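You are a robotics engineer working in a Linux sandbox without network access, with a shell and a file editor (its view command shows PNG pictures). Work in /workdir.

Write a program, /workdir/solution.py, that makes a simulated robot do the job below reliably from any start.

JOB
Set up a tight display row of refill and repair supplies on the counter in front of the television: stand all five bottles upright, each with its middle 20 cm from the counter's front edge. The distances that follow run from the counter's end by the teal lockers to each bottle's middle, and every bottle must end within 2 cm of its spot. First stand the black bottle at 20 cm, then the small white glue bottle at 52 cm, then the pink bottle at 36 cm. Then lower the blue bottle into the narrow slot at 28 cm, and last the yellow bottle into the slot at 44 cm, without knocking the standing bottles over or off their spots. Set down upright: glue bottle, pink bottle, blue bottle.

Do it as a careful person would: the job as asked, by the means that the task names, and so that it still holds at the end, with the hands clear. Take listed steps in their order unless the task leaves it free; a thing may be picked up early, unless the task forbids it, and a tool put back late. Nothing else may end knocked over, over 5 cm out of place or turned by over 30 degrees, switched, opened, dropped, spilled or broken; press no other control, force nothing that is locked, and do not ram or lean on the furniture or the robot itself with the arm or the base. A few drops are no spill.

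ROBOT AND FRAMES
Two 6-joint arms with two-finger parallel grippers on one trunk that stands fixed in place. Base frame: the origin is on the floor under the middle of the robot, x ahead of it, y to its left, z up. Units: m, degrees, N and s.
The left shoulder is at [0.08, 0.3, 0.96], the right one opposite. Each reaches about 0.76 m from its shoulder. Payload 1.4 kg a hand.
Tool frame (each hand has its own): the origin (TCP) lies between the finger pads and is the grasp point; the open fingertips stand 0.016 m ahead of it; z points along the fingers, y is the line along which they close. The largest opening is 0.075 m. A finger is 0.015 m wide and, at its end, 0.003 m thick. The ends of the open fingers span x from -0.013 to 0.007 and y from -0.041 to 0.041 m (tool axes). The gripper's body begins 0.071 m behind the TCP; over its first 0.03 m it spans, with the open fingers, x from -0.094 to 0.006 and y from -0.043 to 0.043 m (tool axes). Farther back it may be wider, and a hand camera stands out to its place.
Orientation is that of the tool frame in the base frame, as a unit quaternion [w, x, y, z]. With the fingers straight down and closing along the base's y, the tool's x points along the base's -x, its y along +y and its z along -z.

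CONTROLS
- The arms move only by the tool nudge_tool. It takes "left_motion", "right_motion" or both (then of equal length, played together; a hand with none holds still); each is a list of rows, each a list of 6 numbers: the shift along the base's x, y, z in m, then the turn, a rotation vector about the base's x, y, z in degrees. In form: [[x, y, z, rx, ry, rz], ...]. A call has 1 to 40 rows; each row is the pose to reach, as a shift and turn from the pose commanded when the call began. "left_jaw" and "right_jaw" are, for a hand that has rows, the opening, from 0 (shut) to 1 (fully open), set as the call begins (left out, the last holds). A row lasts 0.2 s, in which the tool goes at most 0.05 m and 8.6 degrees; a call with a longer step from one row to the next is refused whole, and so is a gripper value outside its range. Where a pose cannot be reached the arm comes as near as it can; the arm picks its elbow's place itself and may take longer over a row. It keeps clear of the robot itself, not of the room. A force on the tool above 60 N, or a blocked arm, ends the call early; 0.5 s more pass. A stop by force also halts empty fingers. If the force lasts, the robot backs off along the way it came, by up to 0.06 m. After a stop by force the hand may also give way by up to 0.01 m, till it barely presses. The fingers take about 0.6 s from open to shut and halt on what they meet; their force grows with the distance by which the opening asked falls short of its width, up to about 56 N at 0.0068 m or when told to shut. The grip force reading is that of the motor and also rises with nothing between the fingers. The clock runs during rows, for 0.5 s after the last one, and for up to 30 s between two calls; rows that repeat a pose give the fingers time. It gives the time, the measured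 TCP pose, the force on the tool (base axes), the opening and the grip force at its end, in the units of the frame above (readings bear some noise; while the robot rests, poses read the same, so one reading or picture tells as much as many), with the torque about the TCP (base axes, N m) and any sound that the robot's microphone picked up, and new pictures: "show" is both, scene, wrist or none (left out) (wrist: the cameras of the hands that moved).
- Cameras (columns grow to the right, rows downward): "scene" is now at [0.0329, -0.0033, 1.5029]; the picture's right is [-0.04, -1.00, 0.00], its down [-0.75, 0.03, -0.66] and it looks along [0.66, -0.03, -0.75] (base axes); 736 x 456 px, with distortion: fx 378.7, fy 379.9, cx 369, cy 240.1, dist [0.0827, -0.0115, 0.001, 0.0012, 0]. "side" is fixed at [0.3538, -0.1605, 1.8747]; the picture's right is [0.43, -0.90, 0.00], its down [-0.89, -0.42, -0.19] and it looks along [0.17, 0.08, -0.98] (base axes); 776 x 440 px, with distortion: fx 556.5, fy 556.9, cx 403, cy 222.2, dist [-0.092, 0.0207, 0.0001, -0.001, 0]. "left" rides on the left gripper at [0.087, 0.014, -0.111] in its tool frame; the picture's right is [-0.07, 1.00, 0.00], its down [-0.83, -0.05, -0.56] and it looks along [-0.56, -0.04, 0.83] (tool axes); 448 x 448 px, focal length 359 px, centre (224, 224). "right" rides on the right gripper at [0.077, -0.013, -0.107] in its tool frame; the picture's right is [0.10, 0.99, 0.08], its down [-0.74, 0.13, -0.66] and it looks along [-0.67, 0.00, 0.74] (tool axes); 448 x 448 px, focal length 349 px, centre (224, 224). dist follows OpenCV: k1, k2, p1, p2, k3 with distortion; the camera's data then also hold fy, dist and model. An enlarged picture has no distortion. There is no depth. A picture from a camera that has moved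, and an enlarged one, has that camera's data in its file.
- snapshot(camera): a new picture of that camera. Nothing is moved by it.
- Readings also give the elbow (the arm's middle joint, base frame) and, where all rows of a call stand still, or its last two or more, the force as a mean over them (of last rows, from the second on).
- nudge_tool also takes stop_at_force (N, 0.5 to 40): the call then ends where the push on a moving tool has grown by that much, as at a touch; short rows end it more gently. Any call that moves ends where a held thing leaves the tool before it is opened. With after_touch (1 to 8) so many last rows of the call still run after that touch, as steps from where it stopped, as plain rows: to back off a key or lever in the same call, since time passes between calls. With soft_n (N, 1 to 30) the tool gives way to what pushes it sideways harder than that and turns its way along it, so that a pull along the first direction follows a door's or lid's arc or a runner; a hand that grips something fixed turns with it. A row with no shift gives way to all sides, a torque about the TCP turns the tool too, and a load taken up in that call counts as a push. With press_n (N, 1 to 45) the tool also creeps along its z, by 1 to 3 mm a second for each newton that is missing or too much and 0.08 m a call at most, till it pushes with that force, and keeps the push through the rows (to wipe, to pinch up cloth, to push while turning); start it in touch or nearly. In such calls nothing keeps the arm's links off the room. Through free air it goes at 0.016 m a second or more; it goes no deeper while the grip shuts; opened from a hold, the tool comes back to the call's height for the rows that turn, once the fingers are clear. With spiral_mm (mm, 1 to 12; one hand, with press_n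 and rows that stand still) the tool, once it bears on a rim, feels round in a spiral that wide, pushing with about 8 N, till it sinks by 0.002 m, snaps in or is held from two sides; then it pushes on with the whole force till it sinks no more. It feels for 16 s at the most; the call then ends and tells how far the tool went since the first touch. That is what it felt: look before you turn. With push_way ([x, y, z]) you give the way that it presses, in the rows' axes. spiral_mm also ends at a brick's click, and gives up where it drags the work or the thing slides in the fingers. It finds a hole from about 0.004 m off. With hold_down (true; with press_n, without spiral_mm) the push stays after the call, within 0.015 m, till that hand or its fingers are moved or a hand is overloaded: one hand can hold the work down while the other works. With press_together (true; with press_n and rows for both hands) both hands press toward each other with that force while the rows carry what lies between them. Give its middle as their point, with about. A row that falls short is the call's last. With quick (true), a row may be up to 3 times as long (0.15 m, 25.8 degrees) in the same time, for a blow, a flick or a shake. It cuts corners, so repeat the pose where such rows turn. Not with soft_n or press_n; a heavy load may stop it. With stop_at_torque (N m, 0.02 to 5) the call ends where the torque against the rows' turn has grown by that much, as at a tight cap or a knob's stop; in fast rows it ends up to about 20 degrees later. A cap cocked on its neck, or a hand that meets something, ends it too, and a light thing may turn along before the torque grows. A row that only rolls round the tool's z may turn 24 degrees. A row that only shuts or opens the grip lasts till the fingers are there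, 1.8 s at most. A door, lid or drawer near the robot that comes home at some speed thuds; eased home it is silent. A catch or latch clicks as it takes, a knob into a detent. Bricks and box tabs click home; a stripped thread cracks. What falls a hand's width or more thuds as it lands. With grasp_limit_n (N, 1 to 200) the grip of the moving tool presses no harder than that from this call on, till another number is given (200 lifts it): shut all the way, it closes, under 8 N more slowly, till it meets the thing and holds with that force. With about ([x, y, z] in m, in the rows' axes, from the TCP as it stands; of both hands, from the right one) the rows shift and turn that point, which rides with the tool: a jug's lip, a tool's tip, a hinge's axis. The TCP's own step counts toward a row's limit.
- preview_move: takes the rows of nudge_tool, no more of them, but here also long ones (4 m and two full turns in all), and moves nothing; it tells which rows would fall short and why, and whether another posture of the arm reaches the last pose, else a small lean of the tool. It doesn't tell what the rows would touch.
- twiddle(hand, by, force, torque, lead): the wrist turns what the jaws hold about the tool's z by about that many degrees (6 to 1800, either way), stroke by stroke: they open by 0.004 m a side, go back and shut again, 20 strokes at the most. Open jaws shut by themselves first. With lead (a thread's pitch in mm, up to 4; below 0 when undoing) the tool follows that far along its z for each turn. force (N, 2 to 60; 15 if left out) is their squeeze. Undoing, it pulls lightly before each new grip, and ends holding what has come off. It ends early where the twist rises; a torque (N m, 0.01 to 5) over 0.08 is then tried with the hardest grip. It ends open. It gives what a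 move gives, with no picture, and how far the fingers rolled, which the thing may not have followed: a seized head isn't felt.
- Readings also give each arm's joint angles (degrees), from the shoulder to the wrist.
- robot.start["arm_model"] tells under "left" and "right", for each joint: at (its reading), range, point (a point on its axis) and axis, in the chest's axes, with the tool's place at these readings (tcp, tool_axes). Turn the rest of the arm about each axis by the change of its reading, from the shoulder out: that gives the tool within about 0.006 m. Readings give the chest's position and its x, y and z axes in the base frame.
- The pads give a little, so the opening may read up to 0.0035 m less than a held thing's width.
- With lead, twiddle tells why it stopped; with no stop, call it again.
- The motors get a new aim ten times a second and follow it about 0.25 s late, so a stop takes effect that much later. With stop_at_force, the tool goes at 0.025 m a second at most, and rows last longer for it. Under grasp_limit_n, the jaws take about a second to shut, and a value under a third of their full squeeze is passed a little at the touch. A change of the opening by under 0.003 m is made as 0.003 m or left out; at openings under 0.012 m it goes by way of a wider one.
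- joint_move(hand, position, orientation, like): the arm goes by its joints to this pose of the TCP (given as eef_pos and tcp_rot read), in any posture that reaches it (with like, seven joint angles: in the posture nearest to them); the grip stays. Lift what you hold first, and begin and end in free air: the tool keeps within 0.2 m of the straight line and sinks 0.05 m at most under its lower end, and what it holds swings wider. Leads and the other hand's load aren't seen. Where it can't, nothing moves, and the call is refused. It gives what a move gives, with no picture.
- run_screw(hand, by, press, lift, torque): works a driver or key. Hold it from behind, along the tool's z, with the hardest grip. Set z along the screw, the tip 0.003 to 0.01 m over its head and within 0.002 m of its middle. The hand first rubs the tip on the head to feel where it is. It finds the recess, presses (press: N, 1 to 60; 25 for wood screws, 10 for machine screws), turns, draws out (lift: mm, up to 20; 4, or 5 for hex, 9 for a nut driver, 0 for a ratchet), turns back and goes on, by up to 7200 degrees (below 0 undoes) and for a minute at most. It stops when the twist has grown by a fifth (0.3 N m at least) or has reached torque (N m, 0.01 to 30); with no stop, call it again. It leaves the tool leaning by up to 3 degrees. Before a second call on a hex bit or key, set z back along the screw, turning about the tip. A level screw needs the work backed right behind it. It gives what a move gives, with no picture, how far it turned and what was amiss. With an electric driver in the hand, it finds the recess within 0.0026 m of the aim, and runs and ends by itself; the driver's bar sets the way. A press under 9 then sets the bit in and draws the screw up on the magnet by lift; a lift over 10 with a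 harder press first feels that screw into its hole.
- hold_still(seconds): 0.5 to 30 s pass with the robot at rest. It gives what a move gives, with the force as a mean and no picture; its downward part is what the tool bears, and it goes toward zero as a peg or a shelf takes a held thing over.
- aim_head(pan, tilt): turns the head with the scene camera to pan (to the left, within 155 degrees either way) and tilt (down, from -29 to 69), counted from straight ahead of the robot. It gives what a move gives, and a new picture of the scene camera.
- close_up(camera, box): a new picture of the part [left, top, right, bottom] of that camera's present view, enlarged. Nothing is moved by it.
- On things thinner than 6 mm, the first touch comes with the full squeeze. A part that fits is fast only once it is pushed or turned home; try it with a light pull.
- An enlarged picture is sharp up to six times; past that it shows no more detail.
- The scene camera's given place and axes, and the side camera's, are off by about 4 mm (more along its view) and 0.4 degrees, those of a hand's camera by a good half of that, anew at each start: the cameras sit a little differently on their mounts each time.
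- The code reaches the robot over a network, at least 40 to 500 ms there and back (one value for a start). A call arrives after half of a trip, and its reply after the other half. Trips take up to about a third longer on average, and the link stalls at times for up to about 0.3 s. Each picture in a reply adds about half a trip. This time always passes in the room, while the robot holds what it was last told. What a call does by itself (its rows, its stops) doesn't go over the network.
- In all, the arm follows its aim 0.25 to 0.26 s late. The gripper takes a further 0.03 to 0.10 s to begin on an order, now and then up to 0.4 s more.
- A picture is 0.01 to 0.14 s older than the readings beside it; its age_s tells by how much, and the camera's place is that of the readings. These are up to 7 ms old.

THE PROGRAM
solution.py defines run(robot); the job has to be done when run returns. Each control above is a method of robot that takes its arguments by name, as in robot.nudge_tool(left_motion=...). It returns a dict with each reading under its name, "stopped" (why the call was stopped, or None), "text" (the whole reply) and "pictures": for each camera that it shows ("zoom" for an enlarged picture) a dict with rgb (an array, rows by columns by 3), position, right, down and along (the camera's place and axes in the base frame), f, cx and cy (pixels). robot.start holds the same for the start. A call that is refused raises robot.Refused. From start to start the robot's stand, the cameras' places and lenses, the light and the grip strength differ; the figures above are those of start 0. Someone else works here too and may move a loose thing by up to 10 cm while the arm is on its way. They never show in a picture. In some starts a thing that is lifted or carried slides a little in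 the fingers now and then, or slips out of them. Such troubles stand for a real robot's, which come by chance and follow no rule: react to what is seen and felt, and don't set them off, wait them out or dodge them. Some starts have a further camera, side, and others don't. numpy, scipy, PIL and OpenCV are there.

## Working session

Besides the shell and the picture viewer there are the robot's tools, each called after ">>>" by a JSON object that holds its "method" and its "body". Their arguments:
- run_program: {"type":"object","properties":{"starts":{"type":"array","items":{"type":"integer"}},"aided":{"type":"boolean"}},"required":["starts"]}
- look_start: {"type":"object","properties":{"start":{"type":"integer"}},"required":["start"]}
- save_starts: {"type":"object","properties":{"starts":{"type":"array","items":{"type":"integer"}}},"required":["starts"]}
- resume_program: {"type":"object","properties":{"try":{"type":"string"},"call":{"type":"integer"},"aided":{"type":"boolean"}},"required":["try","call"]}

Start 0 reads:
clock: 0.0
left_eef_pos: [0.3967, 0.2972, 0.8854]
left_tcp_rot: [0.0, 0.005, 1.0, -0.003]
left_force: [-0.4, 0.0, -0.2]
left_ft_torque: [-0.02, 0.03, -0.03]
left_grip_width: 0.075
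left_finger_force: 0.2
left_joint angles: [0.3, 26.7, 0.0, 93.2, 60.1, 89.6, -0.3]
left_elbow: [0.1992, 0.299, 1.1961]
right_eef_pos: [0.3968, -0.2997, 0.8851]
right_tcp_rot: [0.001, -0.004, 1.0, -0.003]
right_force: [-0.3, 0.6, -0.6]
right_ft_torque: [-0.03, -0.02, 0.06]
right_grip_width: 0.075
right_finger_force: 0.1
right_joint angles: [0.3, 26.6, 0.0, 93.4, 59.9, 90.4, -0.2]
right_elbow: [0.198, -0.2991, 1.1959]
chest position: [0.0001, -0.0001, 0.9601]
chest axes: [[1.0, 0.0, 0.0], [0.0, 1.0, 0.0], [0.0, 0.0, 1.0]]
head pan, tilt: [-2.4, 48.7]
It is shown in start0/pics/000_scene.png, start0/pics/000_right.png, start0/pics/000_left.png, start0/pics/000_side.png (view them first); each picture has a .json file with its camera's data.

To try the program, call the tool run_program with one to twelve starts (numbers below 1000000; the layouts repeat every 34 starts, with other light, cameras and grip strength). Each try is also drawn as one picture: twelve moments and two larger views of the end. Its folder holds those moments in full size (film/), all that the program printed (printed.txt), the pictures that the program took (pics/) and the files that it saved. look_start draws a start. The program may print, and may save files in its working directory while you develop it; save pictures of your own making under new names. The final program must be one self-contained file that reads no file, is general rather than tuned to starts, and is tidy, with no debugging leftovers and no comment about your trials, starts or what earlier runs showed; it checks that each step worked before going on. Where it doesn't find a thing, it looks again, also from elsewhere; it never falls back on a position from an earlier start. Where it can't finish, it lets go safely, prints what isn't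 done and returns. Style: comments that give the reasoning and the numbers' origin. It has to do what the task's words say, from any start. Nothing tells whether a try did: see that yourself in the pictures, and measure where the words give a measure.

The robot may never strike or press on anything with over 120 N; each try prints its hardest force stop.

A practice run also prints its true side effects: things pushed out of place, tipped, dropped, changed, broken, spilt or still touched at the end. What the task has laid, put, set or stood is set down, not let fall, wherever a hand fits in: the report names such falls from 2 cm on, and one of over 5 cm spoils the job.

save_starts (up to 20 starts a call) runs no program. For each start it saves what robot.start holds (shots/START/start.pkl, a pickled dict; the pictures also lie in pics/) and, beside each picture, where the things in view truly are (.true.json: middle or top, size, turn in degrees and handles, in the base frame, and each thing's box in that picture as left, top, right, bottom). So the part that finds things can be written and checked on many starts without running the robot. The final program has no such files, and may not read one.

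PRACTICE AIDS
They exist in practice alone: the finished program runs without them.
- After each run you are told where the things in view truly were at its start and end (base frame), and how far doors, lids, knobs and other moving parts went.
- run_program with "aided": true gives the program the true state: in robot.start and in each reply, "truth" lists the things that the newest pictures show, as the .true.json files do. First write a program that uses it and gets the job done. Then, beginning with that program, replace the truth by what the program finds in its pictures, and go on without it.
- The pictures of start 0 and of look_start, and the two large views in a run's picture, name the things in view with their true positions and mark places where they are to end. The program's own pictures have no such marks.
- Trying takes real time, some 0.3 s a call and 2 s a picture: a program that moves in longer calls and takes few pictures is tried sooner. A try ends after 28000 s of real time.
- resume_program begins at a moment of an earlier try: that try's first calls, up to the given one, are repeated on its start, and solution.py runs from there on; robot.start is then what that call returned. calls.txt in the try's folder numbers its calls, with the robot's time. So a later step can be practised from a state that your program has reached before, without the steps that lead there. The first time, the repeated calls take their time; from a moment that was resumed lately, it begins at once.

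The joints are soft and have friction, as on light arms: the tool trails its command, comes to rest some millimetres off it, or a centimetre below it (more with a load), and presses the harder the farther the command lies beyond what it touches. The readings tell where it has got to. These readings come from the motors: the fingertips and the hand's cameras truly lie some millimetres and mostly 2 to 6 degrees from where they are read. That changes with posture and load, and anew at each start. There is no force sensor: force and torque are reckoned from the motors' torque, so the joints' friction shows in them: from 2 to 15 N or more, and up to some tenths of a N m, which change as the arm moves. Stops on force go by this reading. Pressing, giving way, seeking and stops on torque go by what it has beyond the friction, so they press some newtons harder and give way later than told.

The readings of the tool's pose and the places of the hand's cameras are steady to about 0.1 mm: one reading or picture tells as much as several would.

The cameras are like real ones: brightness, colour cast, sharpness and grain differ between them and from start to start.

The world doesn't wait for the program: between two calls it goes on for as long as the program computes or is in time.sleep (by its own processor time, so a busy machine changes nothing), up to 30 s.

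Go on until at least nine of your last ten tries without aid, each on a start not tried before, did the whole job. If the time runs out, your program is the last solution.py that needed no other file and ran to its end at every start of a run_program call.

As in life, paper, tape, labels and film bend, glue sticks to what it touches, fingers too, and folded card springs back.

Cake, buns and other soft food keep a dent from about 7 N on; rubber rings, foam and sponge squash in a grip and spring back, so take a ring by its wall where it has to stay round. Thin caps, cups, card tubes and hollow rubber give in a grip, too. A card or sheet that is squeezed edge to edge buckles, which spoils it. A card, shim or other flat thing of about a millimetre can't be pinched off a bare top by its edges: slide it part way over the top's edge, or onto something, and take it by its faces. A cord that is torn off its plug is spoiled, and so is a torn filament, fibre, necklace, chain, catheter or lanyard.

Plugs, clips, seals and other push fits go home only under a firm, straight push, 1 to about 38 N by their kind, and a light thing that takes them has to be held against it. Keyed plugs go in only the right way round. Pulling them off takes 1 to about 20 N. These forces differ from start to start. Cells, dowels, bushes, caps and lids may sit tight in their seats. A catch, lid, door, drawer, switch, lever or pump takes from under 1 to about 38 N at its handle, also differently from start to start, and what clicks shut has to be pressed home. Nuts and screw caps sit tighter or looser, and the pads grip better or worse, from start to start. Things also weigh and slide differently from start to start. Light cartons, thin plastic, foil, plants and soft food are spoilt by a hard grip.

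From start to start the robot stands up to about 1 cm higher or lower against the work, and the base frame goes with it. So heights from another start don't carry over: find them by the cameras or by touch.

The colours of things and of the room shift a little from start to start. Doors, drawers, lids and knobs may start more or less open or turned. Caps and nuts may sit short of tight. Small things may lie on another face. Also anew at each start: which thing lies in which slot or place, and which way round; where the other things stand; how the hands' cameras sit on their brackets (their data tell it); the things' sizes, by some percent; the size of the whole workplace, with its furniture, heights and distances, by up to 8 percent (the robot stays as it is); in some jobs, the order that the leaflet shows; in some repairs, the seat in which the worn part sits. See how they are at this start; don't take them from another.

```bash
cd /workdir; ls -laR . | head -50; cat start0/pics/*.json; nproc; free -g
```

```text
.:
total 16
drwxr-xr-x  4 agent agent 4096 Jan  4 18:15 .
drwxr-xr-x 22 root  root  4096 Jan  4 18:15 ..
drwxr-xr-x  2 agent agent 4096 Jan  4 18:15 pics
drwxr-xr-x  3 agent agent 4096 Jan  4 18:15 start0

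./pics:
total 8
drwxr-xr-x 2 agent agent 4096 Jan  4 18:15 .
drwxr-xr-x 4 agent agent 4096 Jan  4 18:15 ..

./start0:
total 12
drwxr-xr-x 3 agent agent 4096 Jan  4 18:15 .
drwxr-xr-x 4 agent agent 4096 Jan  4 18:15 ..
drwxr-xr-x 2 agent agent 4096 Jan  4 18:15 pics

./start0/pics:
total 1388
drwxr-xr-x 2 agent agent   4096 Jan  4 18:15 .
drwxr-xr-x 3 agent agent   4096 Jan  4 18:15 ..
-rw-r--r-- 1 agent agent    200 Jan  1  1970 000_left.json
-rw-r--r-- 1 agent agent 254016 Jan  1  1970 000_left.png
-rw-r--r-- 1 agent agent    198 Jan  1  1970 000_right.json
-rw-r--r-- 1 agent agent 236232 Jan  1  1970 000_right.png
-rw-r--r-- 1 agent agent    277 Jan  1  1970 000_scene.json
-rw-r--r-- 1 agent agent 464031 Jan  1  1970 000_scene.png
-rw-r--r-- 1 agent agent    275 Jan  1  1970 000_side.json
-rw-r--r-- 1 agent agent 432430 Jan  1  1970 000_side.png
{"position": [0.3091, 0.3132, 0.9966], "right": [0.0758, 0.9971, -0.0092], "down": [0.8272, -0.0578, 0.5588], "along": [0.5567, -0.0499, -0.8292], "f": 358.9, "cx": 224.0, "cy": 224.0, "age_s": 0.046}{"position": [0.3192, -0.3134, 0.9916], "right": [-0.1073, 0.9902, -0.0895], "down": [0.7337, 0.1396, 0.665], "along": [0.671, 0.0056, -0.7414], "f": 349.0, "cx": 224.0, "cy": 224.0, "age_s": 0.031}{"position": [0.0329, -0.0033, 1.5029], "right": [-0.0411, -0.9992, 0.0], "down": [-0.7508, 0.0309, -0.6598], "along": [0.6592, -0.0271, -0.7515], "f": 378.7, "cx": 369.0, "cy": 240.1, "fy": 379.9, "dist": [0.0827, -0.0115, 0.001, 0.0012, 0], "model": "radial", "age_s": 0.025}{"position": [0.3538, -0.1605, 1.8747], "right": [0.429, -0.9033, 0.0], "down": [-0.8873, -0.4214, -0.1874], "along": [0.1693, 0.0804, -0.9823], "f": 556.5, "cx": 403.0, "cy": 222.2, "fy": 556.9, "dist": [-0.092, 0.0207, 0.0001, -0.001, 0], "model": "radial", "age_s":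 0.099}2
               total        used        free      shared  buff/cache   available
Mem:               3           0           3           0           0           3
Swap:              0           0           0
```

View /workdir/start0/pics/000_scene.png

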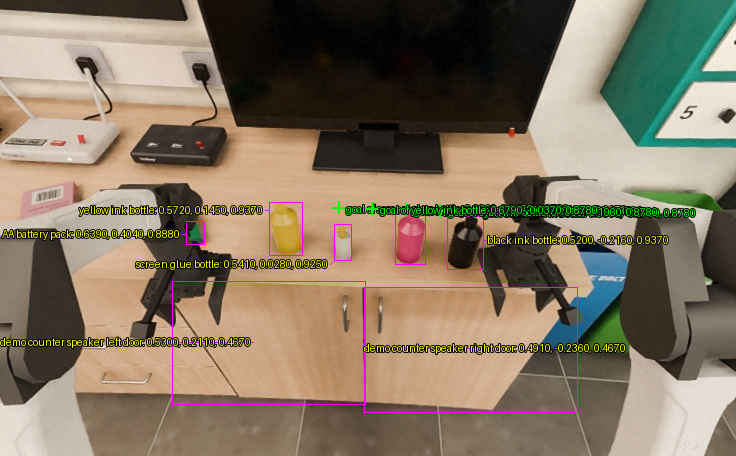

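View /workdir/start0/pics/000_side.png

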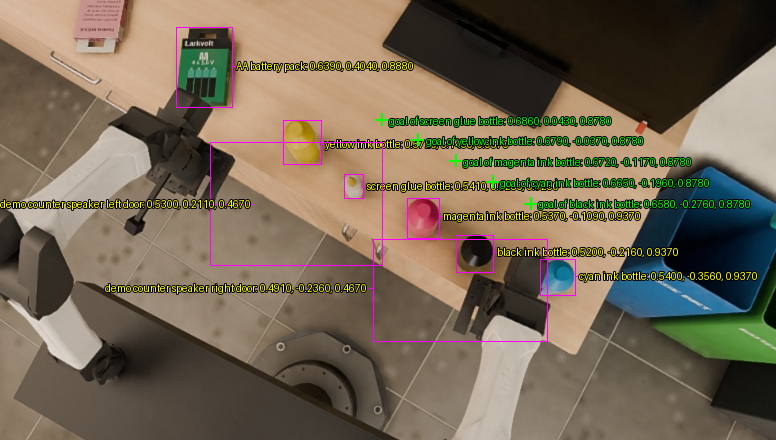

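View /workdir/start0/pics/000_left.png

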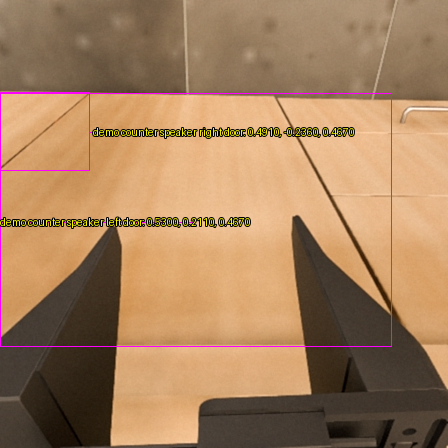

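View /workdir/start0/pics/000_right.png

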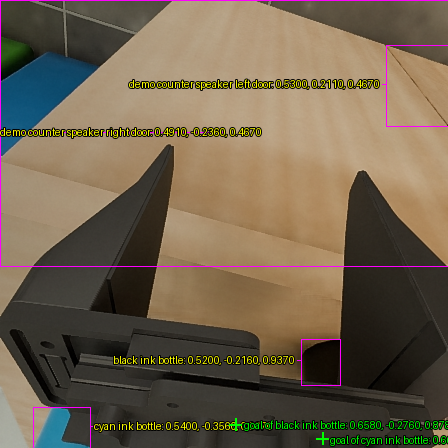

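>>> {"method": "save_starts", "body": {"starts": [0,1,2,3,4,5,6,7,8,9,10,11,12,13,14,15,16,17,18,19]}}

```text
shots/0: start.pkl, pics/000_scene.true.json, pics/000_right.true.json, pics/000_left.true.json, pics/000_side.true.json
shots/1: start.pkl, pics/000_scene.true.json, pics/000_right.true.json, pics/000_left.true.json, pics/000_side.true.json
shots/2: start.pkl, pics/000_scene.true.json, pics/000_right.true.json, pics/000_left.true.json, pics/000_side.true.json
shots/3: start.pkl, pics/000_scene.true.json, pics/000_right.true.json, pics/000_left.true.json, pics/000_side.true.json
shots/4: start.pkl, pics/000_scene.true.json, pics/000_right.true.json, pics/000_left.true.json, pics/000_side.true.json
shots/5: start.pkl, pics/000_scene.true.json, pics/000_right.true.json, pics/000_left.true.json, pics/000_side.true.json
shots/6: start.pkl, pics/000_scene.true.json, pics/000_right.true.json, pics/000_left.true.json, pics/000_side.true.json
shots/7: start.pkl, pics/000_scene.true.json, pics/000_right.true.json, pics/000_left.true.json, pics/000_side.true.json
shots/8: start.pkl, pics/000_scene.true.json, pics/000_right.true.json, pics/000_left.true.json, pics/000_side.true.json
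shots/9: start.pkl, pics/000_scene.true.json, pics/000_right.true.json, pics/000_left.true.json, pics/000_side.true.json
shots/10: start.pkl, pics/000_scene.true.json, pics/000_right.true.json, pics/000_left.true.json, pics/000_side.true.json
shots/11: start.pkl, pics/000_scene.true.json, pics/000_right.true.json, pics/000_left.true.json, pics/000_side.true.json
shots/12: start.pkl, pics/000_scene.true.json, pics/000_right.true.json, pics/000_left.true.json, pics/000_side.true.json
shots/13: start.pkl, pics/000_scene.true.json, pics/000_right.true.json, pics/000_left.true.json, pics/000_side.true.json
shots/14: start.pkl, pics/000_scene.true.json, pics/000_right.true.json, pics/000_left.true.json, pics/000_side.true.json
shots/15: start.pkl, pics/000_scene.true.json, pics/000_right.true.json, pics/000_left.true.json, pics/000_side.true.json
shots/16: start.pkl, pics/000_scene.true.json, pics/000_right.true.json, pics/000_left.true.json, pics/000_side.true.json
shots/17: start.pkl, pics/000_scene.true.json, pics/000_right.true.json, pics/000_left.true.json, pics/000_side.true.json
shots/18: start.pkl, pics/000_scene.true.json, pics/000_right.true.json, pics/000_left.true.json, pics/000_side.true.json
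shots/19: start.pkl, pics/000_scene.true.json, pics/000_right.true.json, pics/000_left.true.json, pics/000_side.true.json
```

```bash
cd /workdir; ls -R shots/0 shots/1; cat shots/0/pics/*scene*.true.json; python3 -c "
import pickle
d=pickle.load(open('shots/0/start.pkl','rb'))
for k,v in d.items():
    if k!='pictures': print(k,':',v)
for k,v in d['pictures'].items(): print(k,{a:(b if a!='rgb' else b.shape) for a,b in v.items()})
"; python3 -V; pip list 2>/dev/null
```

```text
shots/0:
pics
start.pkl

shots/0/pics:
000_left.json
000_left.png
000_left.true.json
000_right.json
000_right.png
000_right.true.json
000_scene.json
000_scene.png
000_scene.true.json
000_side.json
000_side.png
000_side.true.json

shots/1:
pics
start.pkl

shots/1/pics:
000_left.json
000_left.png
000_left.true.json
000_right.json
000_right.png
000_right.true.json
000_scene.json
000_scene.png
000_scene.true.json
000_side.json
000_side.png
000_side.true.json
{"time_s": 0.0, "things": [{"name": "black ink bottle", "centre": [0.52, -0.216, 0.937], "size": [0.054, 0.054, 0.117], "yaw": 80.0, "tilt": 0, "foot_top_z": [0.878, 0.995], "box": [447, 216, 483, 269]}, {"name": "demo counter top", "top": [0.831, 0.662, 0.878], "size": [2.26, 0.54], "yaw": -95.0}, {"name": "screen glue bottle", "centre": [0.541, 0.028, 0.925], "size": [0.031, 0.031, 0.092], "yaw": 79.0, "tilt": 0, "foot_top_z": [0.878, 0.971], "box": [334, 224, 351, 260]}, {"name": "magenta ink bottle", "centre": [0.537, -0.109, 0.937], "size": [0.054, 0.054, 0.117], "yaw": 93.0, "tilt": 0, "foot_top_z": [0.878, 0.995], "box": [395, 210, 425, 264]}, {"name": "cyan ink bottle", "centre": [0.54, -0.356, 0.937], "size": [0.054, 0.054, 0.117], "yaw": 97.0, "tilt": 0, "foot_top_z": [0.878, 0.995]}, {"name": "yellow ink bottle", "centre": [0.572, 0.145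, 0.937], "size": [0.054, 0.054, 0.117], "yaw": 81.0, "tilt": 0, "foot_top_z": [0.878, 0.995], "box": [269, 202, 302, 255]}, {"name": "AA battery pack", "centre": [0.639, 0.404, 0.888], "size": [0.095, 0.02, 0.162], "yaw": -65.0, "tilt": 90, "foot_top_z": [0.878, 0.898], "box": [186, 221, 204, 244]}, {"name": "demo counter speaker right door", "centre": [0.491, -0.236, 0.467], "handles": [[0.467, -0.049, 0.718]], "moves": "turns", "axis": [0.0, 0.0, 1.0], "pivot": [0.463, -0.458, 0.093], "now": 0.0, "shut_open": [0.0, 110.0], "box": [364, 287, 577, 412]}, {"name": "demo counter speaker left door", "centre": [0.53, 0.211, 0.467], "handles": [[0.474, 0.031, 0.718]], "moves": "turns", "axis": [0.0, 0.0, -1.0], "pivot": [0.542, 0.435, 0.093], "now": 0.0, "shut_open": [0.0, 110.0], "box": [172, 281, 365, 404]}]}stopped : None
text : clock: 0.0
left_eef_pos: [0.3967, 0.2972, 0.8854]
left_tcp_rot: [0.0, 0.005, 1.0, -0.003]
left_force: [-0.4, 0.0, -0.2]
left_ft_torque: [-0.02, 0.03, -0.03]
left_grip_width: 0.075
left_finger_force: 0.2
left_joint angles: [0.3, 26.7, 0.0, 93.2, 60.1, 89.6, -0.3]
left_elbow: [0.1992, 0.299, 1.1961]
right_eef_pos: [0.3968, -0.2997, 0.8851]
right_tcp_rot: [0.001, -0.004, 1.0, -0.003]
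right_force: [-0.3, 0.6, -0.6]
right_ft_torque: [-0.03, -0.02, 0.06]
right_grip_width: 0.075
right_finger_force: 0.1
right_joint angles: [0.3, 26.6, 0.0, 93.4, 59.9, 90.4, -0.2]
right_elbow: [0.198, -0.2991, 1.1959]
chest position: [0.0001, -0.0001, 0.9601]
chest axes: [[1.0, 0.0, 0.0], [0.0, 1.0, 0.0], [0.0, 0.0, 1.0]]
head pan, tilt: [-2.4, 48.7]
clock : 0.0
left_eef_pos : [0.3967, 0.2972, 0.8854]
left_tcp_rot : [0.0, 0.005, 1.0, -0.003]
left_force : [-0.4, 0.0, -0.2]
left_ft_torque : [-0.02, 0.03, -0.03]
left_grip_width : 0.075
left_finger_force : 0.2
left_joint angles : [0.3, 26.7, 0.0, 93.2, 60.1, 89.6, -0.3]
left_elbow : [0.1992, 0.299, 1.1961]
right_eef_pos : [0.3968, -0.2997, 0.8851]
right_tcp_rot : [0.001, -0.004, 1.0, -0.003]
right_force : [-0.3, 0.6, -0.6]
right_ft_torque : [-0.03, -0.02, 0.06]
right_grip_width : 0.075
right_finger_force : 0.1
right_joint angles : [0.3, 26.6, 0.0, 93.4, 59.9, 90.4, -0.2]
right_elbow : [0.198, -0.2991, 1.1959]
chest position : [0.0001, -0.0001, 0.9601]
chest axes : [[1.0, 0.0, 0.0], [0.0, 1.0, 0.0], [0.0, 0.0, 1.0]]
head pan, tilt : [-2.4, 48.7]
arm_model : {'left': {'at': [0.31, 26.68, 0.0, 93.24, 60.1, 89.62, -0.28], 'range': [[-148.0, 173.0], [-88.0, 118.0], [0.0, 0.0], [2.0, 175.0], [-88.0, 88.0], [2.0, 178.0], [-118.0, 118.0]], 'point': [[0.06, 0.3, -0.0409], [0.08, 0.2999, 0.0], [0.08, 0.2999, 0.0], [0.1985, 0.2992, 0.2359], [0.4408, 0.2979, 0.1657], [0.4803, 0.2977, 0.0917], [0.4408, 0.2977, 0.0564]], 'axis': [[0.0, 0.0, -1.0], [0.0054, 1.0, 0.0], [0.0, 0.0, 0.0], [0.0054, 1.0, 0.0], [0.0054, 1.0, 0.0], [1.0, -0.0054, -0.0003], [0.0003, 0.0066, 1.0]], 'slides': [False, False, False, False, False, False, False], 'tcp': [0.3967, 0.2973, -0.0746], 'tool_axes': [[-0.9999, 0.0103, 0.0003], [0.0103, 0.9999, -0.0066], [-0.0003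, -0.0066, -1.0]]}, 'right': {'at': [0.27, 26.6, 0.0, 93.43, 59.87, 90.42, -0.21], 'range': [[-148.0, 173.0], [-88.0, 118.0], [0.0, 0.0], [2.0, 175.0], [-88.0, 88.0], [2.0, 178.0], [-118.0, 118.0]], 'point': [[0.06, -0.3, -0.0409], [0.08, -0.2999, 0.0], [0.08, -0.2999, 0.0], [0.1982, -0.2993, 0.2361], [0.4403, -0.2982, 0.1654], [0.48, -0.298, 0.0915], [0.4405, -0.2985, 0.0561]], 'axis': [[0.0, 0.0, 1.0], [-0.0047, 1.0, 0.0], [0.0, 0.0, 0.0], [-0.0047, 1.0, 0.0], [-0.0047, 1.0, 0.0], [-1.0, -0.0047, -0.0018], [0.0018, -0.0074, -1.0]], 'slides': [False, False, False, False, False, False, False], 'tcp': [0.3968, -0.2998, -0.075], 'tool_axes': [[-1.0, -0.0084, -0.0018], [-0.0084, 0.9999, -0.0074], [0.0018, -0.0074, -1.0]]}}
scene {'position': array([ 0.0329, -0.0033,  1.5029]), 'right': array([-0.0411, -0.9992,  0.    ]), 'down': array([-0.7508,  0.0309, -0.6598]), 'along': array([ 0.6592, -0.0271, -0.7515]), 'f': 378.7, 'cx': 369.0, 'cy': 240.1, 'fy': 379.9, 'dist': array([ 0.0827, -0.0115,  0.001 ,  0.0012,  0.    ]), 'model': 'radial', 'age_s': 0.025, 'rgb': (456, 736, 3)}
right {'position': array([ 0.3192, -0.3134,  0.9916]), 'right': array([-0.1073,  0.9902, -0.0895]), 'down': array([0.7337, 0.1396, 0.665 ]), 'along': array([ 0.671 ,  0.0056, -0.7414]), 'f': 349.0, 'cx': 224.0, 'cy': 224.0, 'age_s': 0.031, 'rgb': (448, 448, 3)}
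left {'position': array([0.3091, 0.3132, 0.9966]), 'right': array([ 0.0758,  0.9971, -0.0092]), 'down': array([ 0.8272, -0.0578,  0.5588]), 'along': array([ 0.5567, -0.0499, -0.8292]), 'f': 358.9, 'cx': 224.0, 'cy': 224.0, 'age_s': 0.046, 'rgb': (448, 448, 3)}
side {'position': array([ 0.3538, -0.1605,  1.8747]), 'right': array([ 0.429 , -0.9033,  0.    ]), 'down': array([-0.8873, -0.4214, -0.1874]), 'along': array([ 0.1693,  0.0804, -0.9823]), 'f': 556.5, 'cx': 403.0, 'cy': 222.2, 'fy': 556.9, 'dist': array([-0.092 ,  0.0207,  0.0001, -0.001 ,  0.    ]), 'model': 'radial', 'age_s': 0.099, 'rgb': (440, 776, 3)}
Python 3.13.15
```

>>> {"method": "save_starts", "body": {"starts": [20,21,22,23,24,25,26,27,28,29,30,31,32,33]}}

```text
shots/20: start.pkl, pics/000_scene.true.json, pics/000_right.true.json, pics/000_left.true.json, pics/000_side.true.json
shots/21: start.pkl, pics/000_scene.true.json, pics/000_right.true.json, pics/000_left.true.json, pics/000_side.true.json
shots/22: start.pkl, pics/000_scene.true.json, pics/000_right.true.json, pics/000_left.true.json, pics/000_side.true.json
shots/23: start.pkl, pics/000_scene.true.json, pics/000_right.true.json, pics/000_left.true.json, pics/000_side.true.json
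shots/24: start.pkl, pics/000_scene.true.json, pics/000_right.true.json, pics/000_left.true.json, pics/000_side.true.json
shots/25: start.pkl, pics/000_scene.true.json, pics/000_right.true.json, pics/000_left.true.json, pics/000_side.true.json
shots/26: start.pkl, pics/000_scene.true.json, pics/000_right.true.json, pics/000_left.true.json, pics/000_side.true.json
shots/27: start.pkl, pics/000_scene.true.json, pics/000_right.true.json, pics/000_left.true.json, pics/000_side.true.json
shots/28: start.pkl, pics/000_scene.true.json, pics/000_right.true.json, pics/000_left.true.json, pics/000_side.true.json
shots/29: start.pkl, pics/000_scene.true.json, pics/000_right.true.json, pics/000_left.true.json, pics/000_side.true.json
shots/30: start.pkl, pics/000_scene.true.json, pics/000_right.true.json, pics/000_left.true.json, pics/000_side.true.json
shots/31: start.pkl, pics/000_scene.true.json, pics/000_right.true.json, pics/000_left.true.json, pics/000_side.true.json
shots/32: start.pkl, pics/000_scene.true.json, pics/000_right.true.json, pics/000_left.true.json, pics/000_side.true.json
shots/33: start.pkl, pics/000_scene.true.json, pics/000_right.true.json, pics/000_left.true.json, pics/000_side.true.json
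```

```bash
cd /workdir; mkdir -p dev; cat > dev/summ.py <<'E'
import pickle,json,glob,numpy as np
for s in range(34):
    d=pickle.load(open(f'shots/{s}/start.pkl','rb'))
    T={}
    for f in glob.glob(f'shots/{s}/pics/*.true.json'):
        for t in json.load(open(f))['things']: T[t['name']]=t
    c=T.get('demo counter top')
    print('==',s,list(d['pictures']),d['head pan, tilt'],c['top'],c['size'],c['yaw'],d['left_eef_pos'],d['right_eef_pos'], d['pictures']['scene']['rgb'].shape,d['pictures']['scene']['f'])
    a=np.radians(c['yaw']); u=np.array([np.cos(a),np.sin(a)]); 
    if u[1]<0:u=-u
    v=np.array([u[1],-u[0]])
    corner=np.array(c['top'][:2])-u*c['size'][0]/2-v*c['size'][1]/2
    print('  corner',corner.round(3))
    for n,t in T.items():
        if 'size' in t and 'centre' in t:
            p=np.array(t['centre'][:2])-corner
            print('   ',n,t['centre'],t['size'],t['yaw'],t['tilt'],'uv',round(p@u,3),round(p@v,3))
E
python3 dev/summ.py
```

```text
== 0 ['scene', 'right', 'left', 'side'] [-2.4, 48.7] [0.831, 0.662, 0.878] [2.26, 0.54] -95.0 [0.3967, 0.2972, 0.8854] [0.3968, -0.2997, 0.8851] (456, 736, 3) 378.7
  corner [ 0.464 -0.44 ]
    black ink bottle [0.52, -0.216, 0.937] [0.054, 0.054, 0.117] 80.0 0 uv 0.228 0.037
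    screen glue bottle [0.541, 0.028, 0.925] [0.031, 0.031, 0.092] 79.0 0 uv 0.473 0.036
    magenta ink bottle [0.537, -0.109, 0.937] [0.054, 0.054, 0.117] 93.0 0 uv 0.336 0.044
    cyan ink bottle [0.54, -0.356, 0.937] [0.054, 0.054, 0.117] 97.0 0 uv 0.091 0.069
    yellow ink bottle [0.572, 0.145, 0.937] [0.054, 0.054, 0.117] 81.0 0 uv 0.592 0.057
    AA battery pack [0.639, 0.404, 0.888] [0.095, 0.02, 0.162] -65.0 90 uv 0.856 0.101
== 1 ['scene', 'right', 'left', 'side'] [0.2, 50.6] [0.659, 0.792, 0.87] [2.226, 0.532] -83.0 [0.3968, 0.2984, 0.8851] [0.3991, -0.3005, 0.8841] (456, 736, 3) 338.1
  corner [ 0.531 -0.345]
    black ink bottle [0.549, -0.127, 0.929] [0.055, 0.055, 0.118] 98.0 0 uv 0.214 0.045
    screen glue bottle [0.511, 0.121, 0.917] [0.032, 0.032, 0.094] 104.0 0 uv 0.465 0.037
    magenta ink bottle [0.522, 0.007, 0.929] [0.055, 0.055, 0.118] 106.0 0 uv 0.351 0.034
    cyan ink bottle [0.58, -0.245, 0.929] [0.055, 0.055, 0.118] 105.0 0 uv 0.093 0.061
    yellow ink bottle [0.517, 0.221, 0.929] [0.055, 0.055, 0.118] 96.0 0 uv 0.564 0.055
    AA battery pack [0.592, 0.458, 0.88] [0.094, 0.02, 0.16] 141.0 90 uv 0.79 0.159
== 2 ['scene', 'right', 'left', 'side'] [4.9, 44.3] [0.77, 0.929, 0.882] [2.26, 0.54] -91.0 [0.3969, 0.3009, 0.8864] [0.398, -0.3002, 0.8853] (456, 736, 3) 290.3
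  corner [ 0.48  -0.196]
    black ink bottle [0.519, 0.029, 0.947] [0.061, 0.061, 0.13] 86.0 0 uv 0.226 0.035
    screen glue bottle [0.534, 0.255, 0.934] [0.035, 0.035, 0.103] 99.0 0 uv 0.452 0.046
    magenta ink bottle [0.528, 0.136, 0.947] [0.061, 0.061, 0.13] 98.0 0 uv 0.333 0.042
    cyan ink bottle [0.544, -0.086, 0.947] [0.061, 0.061, 0.13] 94.0 0 uv 0.111 0.062
    yellow ink bottle [0.554, 0.372, 0.947] [0.061, 0.061, 0.13] 104.0 0 uv 0.569 0.064
    AA battery pack [0.575, 0.587, 0.892] [0.095, 0.02, 0.162] -115.0 90 uv 0.785 0.081
== 3 ['scene', 'right', 'left', 'side'] [-16.0, 48.8] [0.796, 0.661, 0.885] [2.26, 0.54] -95.0 [0.3931, 0.3005, 0.8869] [0.308, -0.2984, 0.8843] (456, 736, 3) 336.0
  corner [ 0.429 -0.441]
    black ink bottle [0.477, -0.232, 0.949] [0.059, 0.059, 0.127] 72.0 0 uv 0.213 0.03
    screen glue bottle [0.506, 0.024, 0.936] [0.034, 0.034, 0.101] 89.0 0 uv 0.47 0.037
    magenta ink bottle [0.508, -0.102, 0.949] [0.059, 0.059, 0.127] 70.0 0 uv 0.345 0.05
    cyan ink bottle [0.492, -0.35, 0.949] [0.059, 0.059, 0.127] 81.0 0 uv 0.096 0.055
    yellow ink bottle [0.549, 0.124, 0.949] [0.059, 0.059, 0.127] 100.0 0 uv 0.574 0.071
    AA battery pack [0.571, 0.37, 0.895] [0.095, 0.02, 0.162] -156.0 90 uv 0.82 0.071
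    phone case pack [0.662, 0.646, 0.894] [0.095, 0.018, 0.202] 82.0 90 uv 1.103 0.138
== 4 ['scene', 'right', 'left', 'side'] [4.1, 50.2] [0.788, 0.743, 0.874] [2.26, 0.54] -90.0 [0.3975, 0.3026, 0.8851] [0.3962, -0.3032, 0.8844] (456, 736, 3) 302.8
  corner [ 0.518 -0.387]
    black ink bottle [0.569, -0.168, 0.937] [0.059, 0.059, 0.127] 82.0 0 uv 0.219 0.051
    screen glue bottle [0.57, 0.059, 0.924] [0.034, 0.034, 0.101] 104.0 0 uv 0.446 0.052
    magenta ink bottle [0.567, -0.054, 0.937] [0.059, 0.059, 0.127] 77.0 0 uv 0.333 0.049
    cyan ink bottle [0.576, -0.285, 0.937] [0.059, 0.059, 0.127] 71.0 0 uv 0.102 0.058
    yellow ink bottle [0.581, 0.178, 0.937] [0.059, 0.059, 0.127] 106.0 0 uv 0.565 0.063
    AA battery pack [0.619, 0.392, 0.884] [0.095, 0.02, 0.162] -70.0 90 uv 0.779 0.101
== 5 ['scene', 'right', 'left', 'side'] [-6.1, 40.8] [0.71, 0.807, 0.889] [2.26, 0.54] -88.0 [0.3074, 0.3, 0.8852] [0.3926, -0.3026, 0.8841] (456, 736, 3) 286.8
  corner [ 0.48  -0.332]
    black ink bottle [0.522, -0.105, 0.947] [0.055, 0.055, 0.118] 101.0 0 uv 0.225 0.05
    screen glue bottle [0.517, 0.126, 0.935] [0.031, 0.031, 0.093] 101.0 0 uv 0.456 0.053
    magenta ink bottle [0.497, 0.017, 0.947] [0.055, 0.055, 0.118] 107.0 0 uv 0.348 0.03
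    cyan ink bottle [0.549, -0.232, 0.947] [0.055, 0.055, 0.118] 111.0 0 uv 0.097 0.073
    yellow ink bottle [0.509, 0.24, 0.947] [0.055, 0.055, 0.118] 84.0 0 uv 0.57 0.049
    AA battery pack [0.602, 0.508, 0.899] [0.095, 0.02, 0.162] -122.0 90 uv 0.835 0.152
== 6 ['scene', 'right', 'left', 'side'] [-5.2, 40.7] [0.733, 0.814, 0.887] [2.26, 0.54] -87.0 [0.3938, 0.3005, 0.8897] [0.3975, -0.3034, 0.8845] (456, 736, 3) 350.1
  corner [ 0.523 -0.329]
    black ink bottle [0.538, -0.104, 0.946] [0.056, 0.056, 0.119] 108.0 0 uv 0.223 0.027
    screen glue bottle [0.534, 0.147, 0.934] [0.032, 0.032, 0.094] 79.0 0 uv 0.474 0.036
    magenta ink bottle [0.552, 0.002, 0.946] [0.056, 0.056, 0.119] 107.0 0 uv 0.329 0.047
    cyan ink bottle [0.566, -0.233, 0.946] [0.056, 0.056, 0.119] 108.0 0 uv 0.093 0.048
    yellow ink bottle [0.54, 0.263, 0.946] [0.056, 0.056, 0.119] 94.0 0 uv 0.59 0.048
    AA battery pack [0.595, 0.434, 0.897] [0.095, 0.02, 0.162] -95.0 90 uv 0.758 0.112
== 7 ['scene', 'right', 'left', 'side'] [18.7, 50.8] [0.751, 0.892, 0.873] [2.26, 0.54] -85.0 [0.3982, 0.3005, 0.8866] [0.3979, -0.3006, 0.885] (456, 736, 3) 313.0
  corner [ 0.581 -0.257]
    black ink bottle [0.588, -0.036, 0.937] [0.06, 0.06, 0.128] 84.0 0 uv 0.22 0.027
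    screen glue bottle [0.588, 0.198, 0.923] [0.034, 0.034, 0.102] 96.0 0 uv 0.453 0.047
    magenta ink bottle [0.578, 0.083, 0.937] [0.06, 0.06, 0.128] 108.0 0 uv 0.339 0.027
    cyan ink bottle [0.618, -0.146, 0.937] [0.06, 0.06, 0.128] 104.0 0 uv 0.108 0.047
    yellow ink bottle [0.59, 0.316, 0.937] [0.06, 0.06, 0.128] 96.0 0 uv 0.57 0.059
    AA battery pack [0.651, 0.527, 0.883] [0.095, 0.02, 0.162] -109.0 90 uv 0.775 0.139
== 8 ['scene', 'right', 'left', 'side'] [-1.4, 38.2] [0.802, 0.783, 0.884] [2.26, 0.54] -93.0 [0.3975, 0.3006, 0.8856] [0.3972, -0.299, 0.8843] (456, 736, 3) 364.1
  corner [ 0.473 -0.331]
    black ink bottle [0.53, -0.108, 0.943] [0.055, 0.055, 0.118] 102.0 0 uv 0.226 0.045
    screen glue bottle [0.531, 0.118, 0.93] [0.031, 0.031, 0.093] 75.0 0 uv 0.452 0.034
    magenta ink bottle [0.516, 0.005, 0.943] [0.055, 0.055, 0.118] 74.0 0 uv 0.338 0.025
    cyan ink bottle [0.537, -0.239, 0.943] [0.055, 0.055, 0.118] 103.0 0 uv 0.096 0.059
    yellow ink bottle [0.574, 0.249, 0.943] [0.055, 0.055, 0.118] 80.0 0 uv 0.585 0.07
    AA battery pack [0.623, 0.425, 0.894] [0.095, 0.02, 0.162] -88.0 90 uv 0.763 0.11Traceback (most recent call last):
  File "/workdir/dev/summ.py", line 8, in <module>
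    print('==',s,list(d['pictures']),d['head pan, tilt'],c['top'],c['size'],c['yaw'],d['left_eef_pos'],d['right_eef_pos'], d['pictures']['scene']['rgb'].shape,d['pictures']['scene']['f'])
                                                         ~^^^^^^^
TypeError: 'NoneType' object is not subscriptable
```

```bash
cd /workdir; cat > dev/summ.py <<'E'
import pickle,json,glob,numpy as np
for s in range(34):
    d=pickle.load(open(f'shots/{s}/start.pkl','rb'))
    T={}
    for f in glob.glob(f'shots/{s}/pics/*.true.json'):
        for t in json.load(open(f))['things']: T[t['name']]=t
    c=T.get('demo counter top')
    if c is None:
        print(s,'no counter',[(n,t.get('centre'),t.get('top')) for n,t in T.items()]); continue
    a=np.radians(c['yaw']); u=np.array([np.cos(a),np.sin(a)]); 
    if u[1]<0:u=-u
    v=np.array([u[1],-u[0]])
    corner=np.array(c['top'][:2])-u*c['size'][0]/2-v*c['size'][1]/2
    o=f"{s} z{c['top'][2]} L{c['size'][0]} yaw{c['yaw']} corner{corner.round(3)} f{d['pictures']['scene']['f']} "
    for n,t in sorted(T.items()):
        if 'bottle' in n:
            p=np.array(t['centre'][:2])-corner
            o+=f" {n[:3]}({p@u:.2f},{p@v:.2f},{t['tilt']})"
    print(o,T['black ink bottle']['size'][1:])
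E
python3 dev/summ.py
python3 -c "
from PIL import Image
for k in range(3):
    im=Image.new('RGB',(736*3,456*4))
    for i in range(12):
        s=k*12+i
        if s<34: im.paste(Image.open(f'shots/{s}/pics/000_scene.png'),(736*(i%3),456*(i//3)))
    im.save(f'dev/sheet{k}.png')
"
```

```text
0 z0.878 L2.26 yaw-95.0 corner[ 0.464 -0.44 ] f378.7  bla(0.23,0.04,0) cya(0.09,0.07,0) mag(0.34,0.04,0) scr(0.47,0.04,0) yel(0.59,0.06,0) [0.054, 0.117]
1 z0.87 L2.226 yaw-83.0 corner[ 0.531 -0.345] f338.1  bla(0.21,0.04,0) cya(0.09,0.06,0) mag(0.35,0.03,0) scr(0.47,0.04,0) yel(0.56,0.06,0) [0.055, 0.118]
2 z0.882 L2.26 yaw-91.0 corner[ 0.48  -0.196] f290.3  bla(0.23,0.03,0) cya(0.11,0.06,0) mag(0.33,0.04,0) scr(0.45,0.05,0) yel(0.57,0.06,0) [0.061, 0.13]
3 z0.885 L2.26 yaw-95.0 corner[ 0.429 -0.441] f336.0  bla(0.21,0.03,0) cya(0.10,0.06,0) mag(0.34,0.05,0) scr(0.47,0.04,0) yel(0.57,0.07,0) [0.059, 0.127]
4 z0.874 L2.26 yaw-90.0 corner[ 0.518 -0.387] f302.8  bla(0.22,0.05,0) cya(0.10,0.06,0) mag(0.33,0.05,0) scr(0.45,0.05,0) yel(0.56,0.06,0) [0.059, 0.127]
5 z0.889 L2.26 yaw-88.0 corner[ 0.48  -0.332] f286.8  bla(0.23,0.05,0) cya(0.10,0.07,0) mag(0.35,0.03,0) scr(0.46,0.05,0) yel(0.57,0.05,0) [0.055, 0.118]
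6 z0.887 L2.26 yaw-87.0 corner[ 0.523 -0.329] f350.1  bla(0.22,0.03,0) cya(0.09,0.05,0) mag(0.33,0.05,0) scr(0.47,0.04,0) yel(0.59,0.05,0) [0.056, 0.119]
7 z0.873 L2.26 yaw-85.0 corner[ 0.581 -0.257] f313.0  bla(0.22,0.03,0) cya(0.11,0.05,0) mag(0.34,0.03,0) scr(0.45,0.05,0) yel(0.57,0.06,0) [0.06, 0.128]
8 z0.884 L2.26 yaw-93.0 corner[ 0.473 -0.331] f364.1  bla(0.23,0.05,0) cya(0.10,0.06,0) mag(0.34,0.03,0) scr(0.45,0.03,0) yel(0.58,0.07,0) [0.055, 0.118]
9 no counter [('black ink bottle', [0.513, -0.154, 0.932], None), ('screen glue bottle', [0.497, 0.091, 0.92], None), ('magenta ink bottle', [0.503, -0.026, 0.932], None), ('cyan ink bottle', [0.541, -0.284, 0.932], None), ('yellow ink bottle', [0.505, 0.207, 0.932], None), ('AA battery pack', [0.57, 0.456, 0.884], None), ('media box power switch', [0.773, 0.499, 0.922], None), ('demo counter speaker left door', [0.46, 0.273, 0.462], None), ('demo counter speaker right door', [0.488, -0.175, 0.462], None)]
10 z0.87 L2.225 yaw-89.0 corner[ 0.517 -0.333] f326.9  bla(0.22,0.03,0) cya(0.10,0.05,0) mag(0.32,0.03,0) scr(0.45,0.05,0) yel(0.58,0.05,0) [0.055, 0.118]
11 z0.884 L2.26 yaw-94.0 corner[ 0.468 -0.228] f326.7  bla(0.21,0.04,0) cya(0.09,0.05,0) mag(0.35,0.04,0) scr(0.47,0.02,0) yel(0.58,0.07,0) [0.057, 0.121]
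12 z0.882 L2.26 yaw-94.0 corner[ 0.486 -0.212] f276.9  bla(0.23,0.05,0) cya(0.09,0.06,0) mag(0.34,0.06,0) scr(0.46,0.04,0) yel(0.57,0.05,0) [0.055, 0.117]
13 z0.886 L2.26 yaw-86.0 corner[ 0.503 -0.4  ] f340.7  bla(0.23,0.02,0) cya(0.09,0.05,0) mag(0.34,0.04,0) scr(0.46,0.03,0) yel(0.59,0.06,0) [0.057, 0.122]
14 z0.889 L2.26 yaw-86.0 corner[ 0.518 -0.125] f362.7  bla(0.22,0.04,0) cya(0.09,0.07,0) mag(0.35,0.05,0) scr(0.45,0.05,0) yel(0.59,0.06,0) [0.055, 0.117]
15 z0.88 L2.26 yaw-87.0 corner[ 0.525 -0.236] f289.6  bla(0.23,0.03,0) cya(0.10,0.07,0) mag(0.33,0.04,0) scr(0.45,0.05,0) yel(0.57,0.06,0) [0.055, 0.118]
16 z0.888 L2.26 yaw-84.0 corner[ 0.563 -0.436] f293.0  bla(0.23,0.04,0) cya(0.10,0.06,0) mag(0.34,0.04,0) scr(0.45,0.04,0) yel(0.59,0.07,0) [0.055, 0.117]
17 z0.879 L2.26 yaw-85.0 corner[ 0.543 -0.358] f338.6  bla(0.23,0.03,0) cya(0.10,0.06,0) mag(0.33,0.03,0) scr(0.47,0.05,0) yel(0.59,0.07,0) [0.053, 0.113]
18 z0.879 L2.26 yaw-89.0 corner[ 0.508 -0.345] f375.3  bla(0.21,0.05,0) cya(0.09,0.05,0) mag(0.35,0.04,0) scr(0.47,0.04,0) yel(0.57,0.06,0) [0.06, 0.129]
19 z0.889 L2.26 yaw-86.0 corner[ 0.538 -0.333] f312.3  bla(0.23,0.03,0) cya(0.11,0.06,0) mag(0.33,0.03,0) scr(0.47,0.04,0) yel(0.59,0.05,0) [0.053, 0.115]
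20 z0.876 L2.26 yaw-96.0 corner[ 0.485 -0.214] f326.2  bla(0.21,0.05,0) cya(0.11,0.06,0) mag(0.35,0.05,0) scr(0.47,0.03,0) yel(0.57,0.07,0) [0.059, 0.126]
21 z0.882 L2.26 yaw-97.0 corner[ 0.493 -0.138] f318.4  bla(0.21,0.03,0) cya(0.10,0.07,0) mag(0.34,0.03,0) scr(0.45,0.03,0) yel(0.59,0.06,0) [0.061, 0.13]
22 z0.882 L2.26 yaw-93.0 corner[ 0.488 -0.314] f337.8  bla(0.23,0.03,0) cya(0.11,0.07,0) mag(0.35,0.04,0) scr(0.46,0.02,0) yel(0.58,0.05,0) [0.053, 0.114]
23 z0.868 L2.226 yaw-89.0 corner[ 0.504 -0.386] f281.5  bla(0.23,0.03,0) cya(0.12,0.05,0) mag(0.33,0.02,0) scr(0.46,0.05,0) yel(0.58,0.05,0) [0.055, 0.118]
24 z0.873 L2.26 yaw-88.0 corner[ 0.514 -0.268] f278.0  bla(0.20,0.04,0) cya(0.10,0.08,0) mag(0.33,0.05,0) scr(0.46,0.05,0) yel(0.58,0.08,0) [0.055, 0.118]
25 no counter [('black ink bottle', [0.534, -0.112, 0.933], None), ('screen glue bottle', [0.516, 0.125, 0.92], None), ('magenta ink bottle', [0.527, 0.025, 0.933], None), ('cyan ink bottle', [0.584, -0.21, 0.933], None), ('yellow ink bottle', [0.525, 0.242, 0.933], None), ('AA battery pack', [0.531, 0.55, 0.88], None), ('demo counter speaker left door', [0.466, 0.325, 0.458], None)]
26 z0.888 L2.26 yaw-93.0 corner[ 0.49 -0.4 ] f298.9  bla(0.22,0.05,0) cya(0.09,0.06,0) mag(0.35,0.04,0) scr(0.47,0.03,0) yel(0.57,0.05,0) [0.056, 0.12]
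27 z0.872 L2.26 yaw-94.0 corner[ 0.486 -0.321] f302.8  bla(0.23,0.04,0) cya(0.10,0.07,0) mag(0.33,0.04,0) scr(0.46,0.05,0) yel(0.57,0.06,0) [0.06, 0.129]
28 z0.872 L2.26 yaw-90.0 corner[ 0.498 -0.429] f344.3  bla(0.23,0.04,0) cya(0.10,0.04,0) mag(0.34,0.04,0) scr(0.45,0.04,0) yel(0.59,0.05,0) [0.055, 0.118]
29 z0.888 L2.26 yaw-87.0 corner[ 0.513 -0.284] f274.3  bla(0.23,0.04,0) cya(0.11,0.06,0) mag(0.35,0.05,0) scr(0.46,0.02,0) yel(0.57,0.05,0) [0.054, 0.116]
30 no counter [('black ink bottle', [0.568, -0.125, 0.953], None), ('screen glue bottle', [0.529, 0.133, 0.939], None), ('magenta ink bottle', [0.544, -0.008, 0.953], None), ('cyan ink bottle', [0.578, -0.241, 0.953], None), ('yellow ink bottle', [0.555, 0.246, 0.953], None), ('AA battery pack', [0.581, 0.425, 0.898], None), ('demo counter speaker left door', [0.484, 0.314, 0.476], None)]
31 no counter [('black ink bottle', [0.533, -0.197, 0.927], None), ('screen glue bottle', [0.542, 0.051, 0.915], None), ('magenta ink bottle', [0.553, -0.079, 0.927], None), ('cyan ink bottle', [0.541, -0.312, 0.927], None), ('yellow ink bottle', [0.572, 0.173, 0.927], None), ('AA battery pack', [0.692, 0.403, 0.881], None), ('demo counter speaker right door', [0.503, -0.2, 0.459], None)]
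32 z0.878 L2.26 yaw-84.0 corner[ 0.555 -0.325] f369.7  bla(0.21,0.02,0) cya(0.09,0.06,0) mag(0.35,0.04,0) scr(0.47,0.04,0) yel(0.59,0.06,0) [0.054, 0.115]
33 z0.878 L2.26 yaw-93.0 corner[ 0.492 -0.404] f287.8  bla(0.23,0.04,0) cya(0.09,0.06,0) mag(0.33,0.03,0) scr(0.45,0.03,0) yel(0.59,0.06,0) [0.056, 0.119]
```

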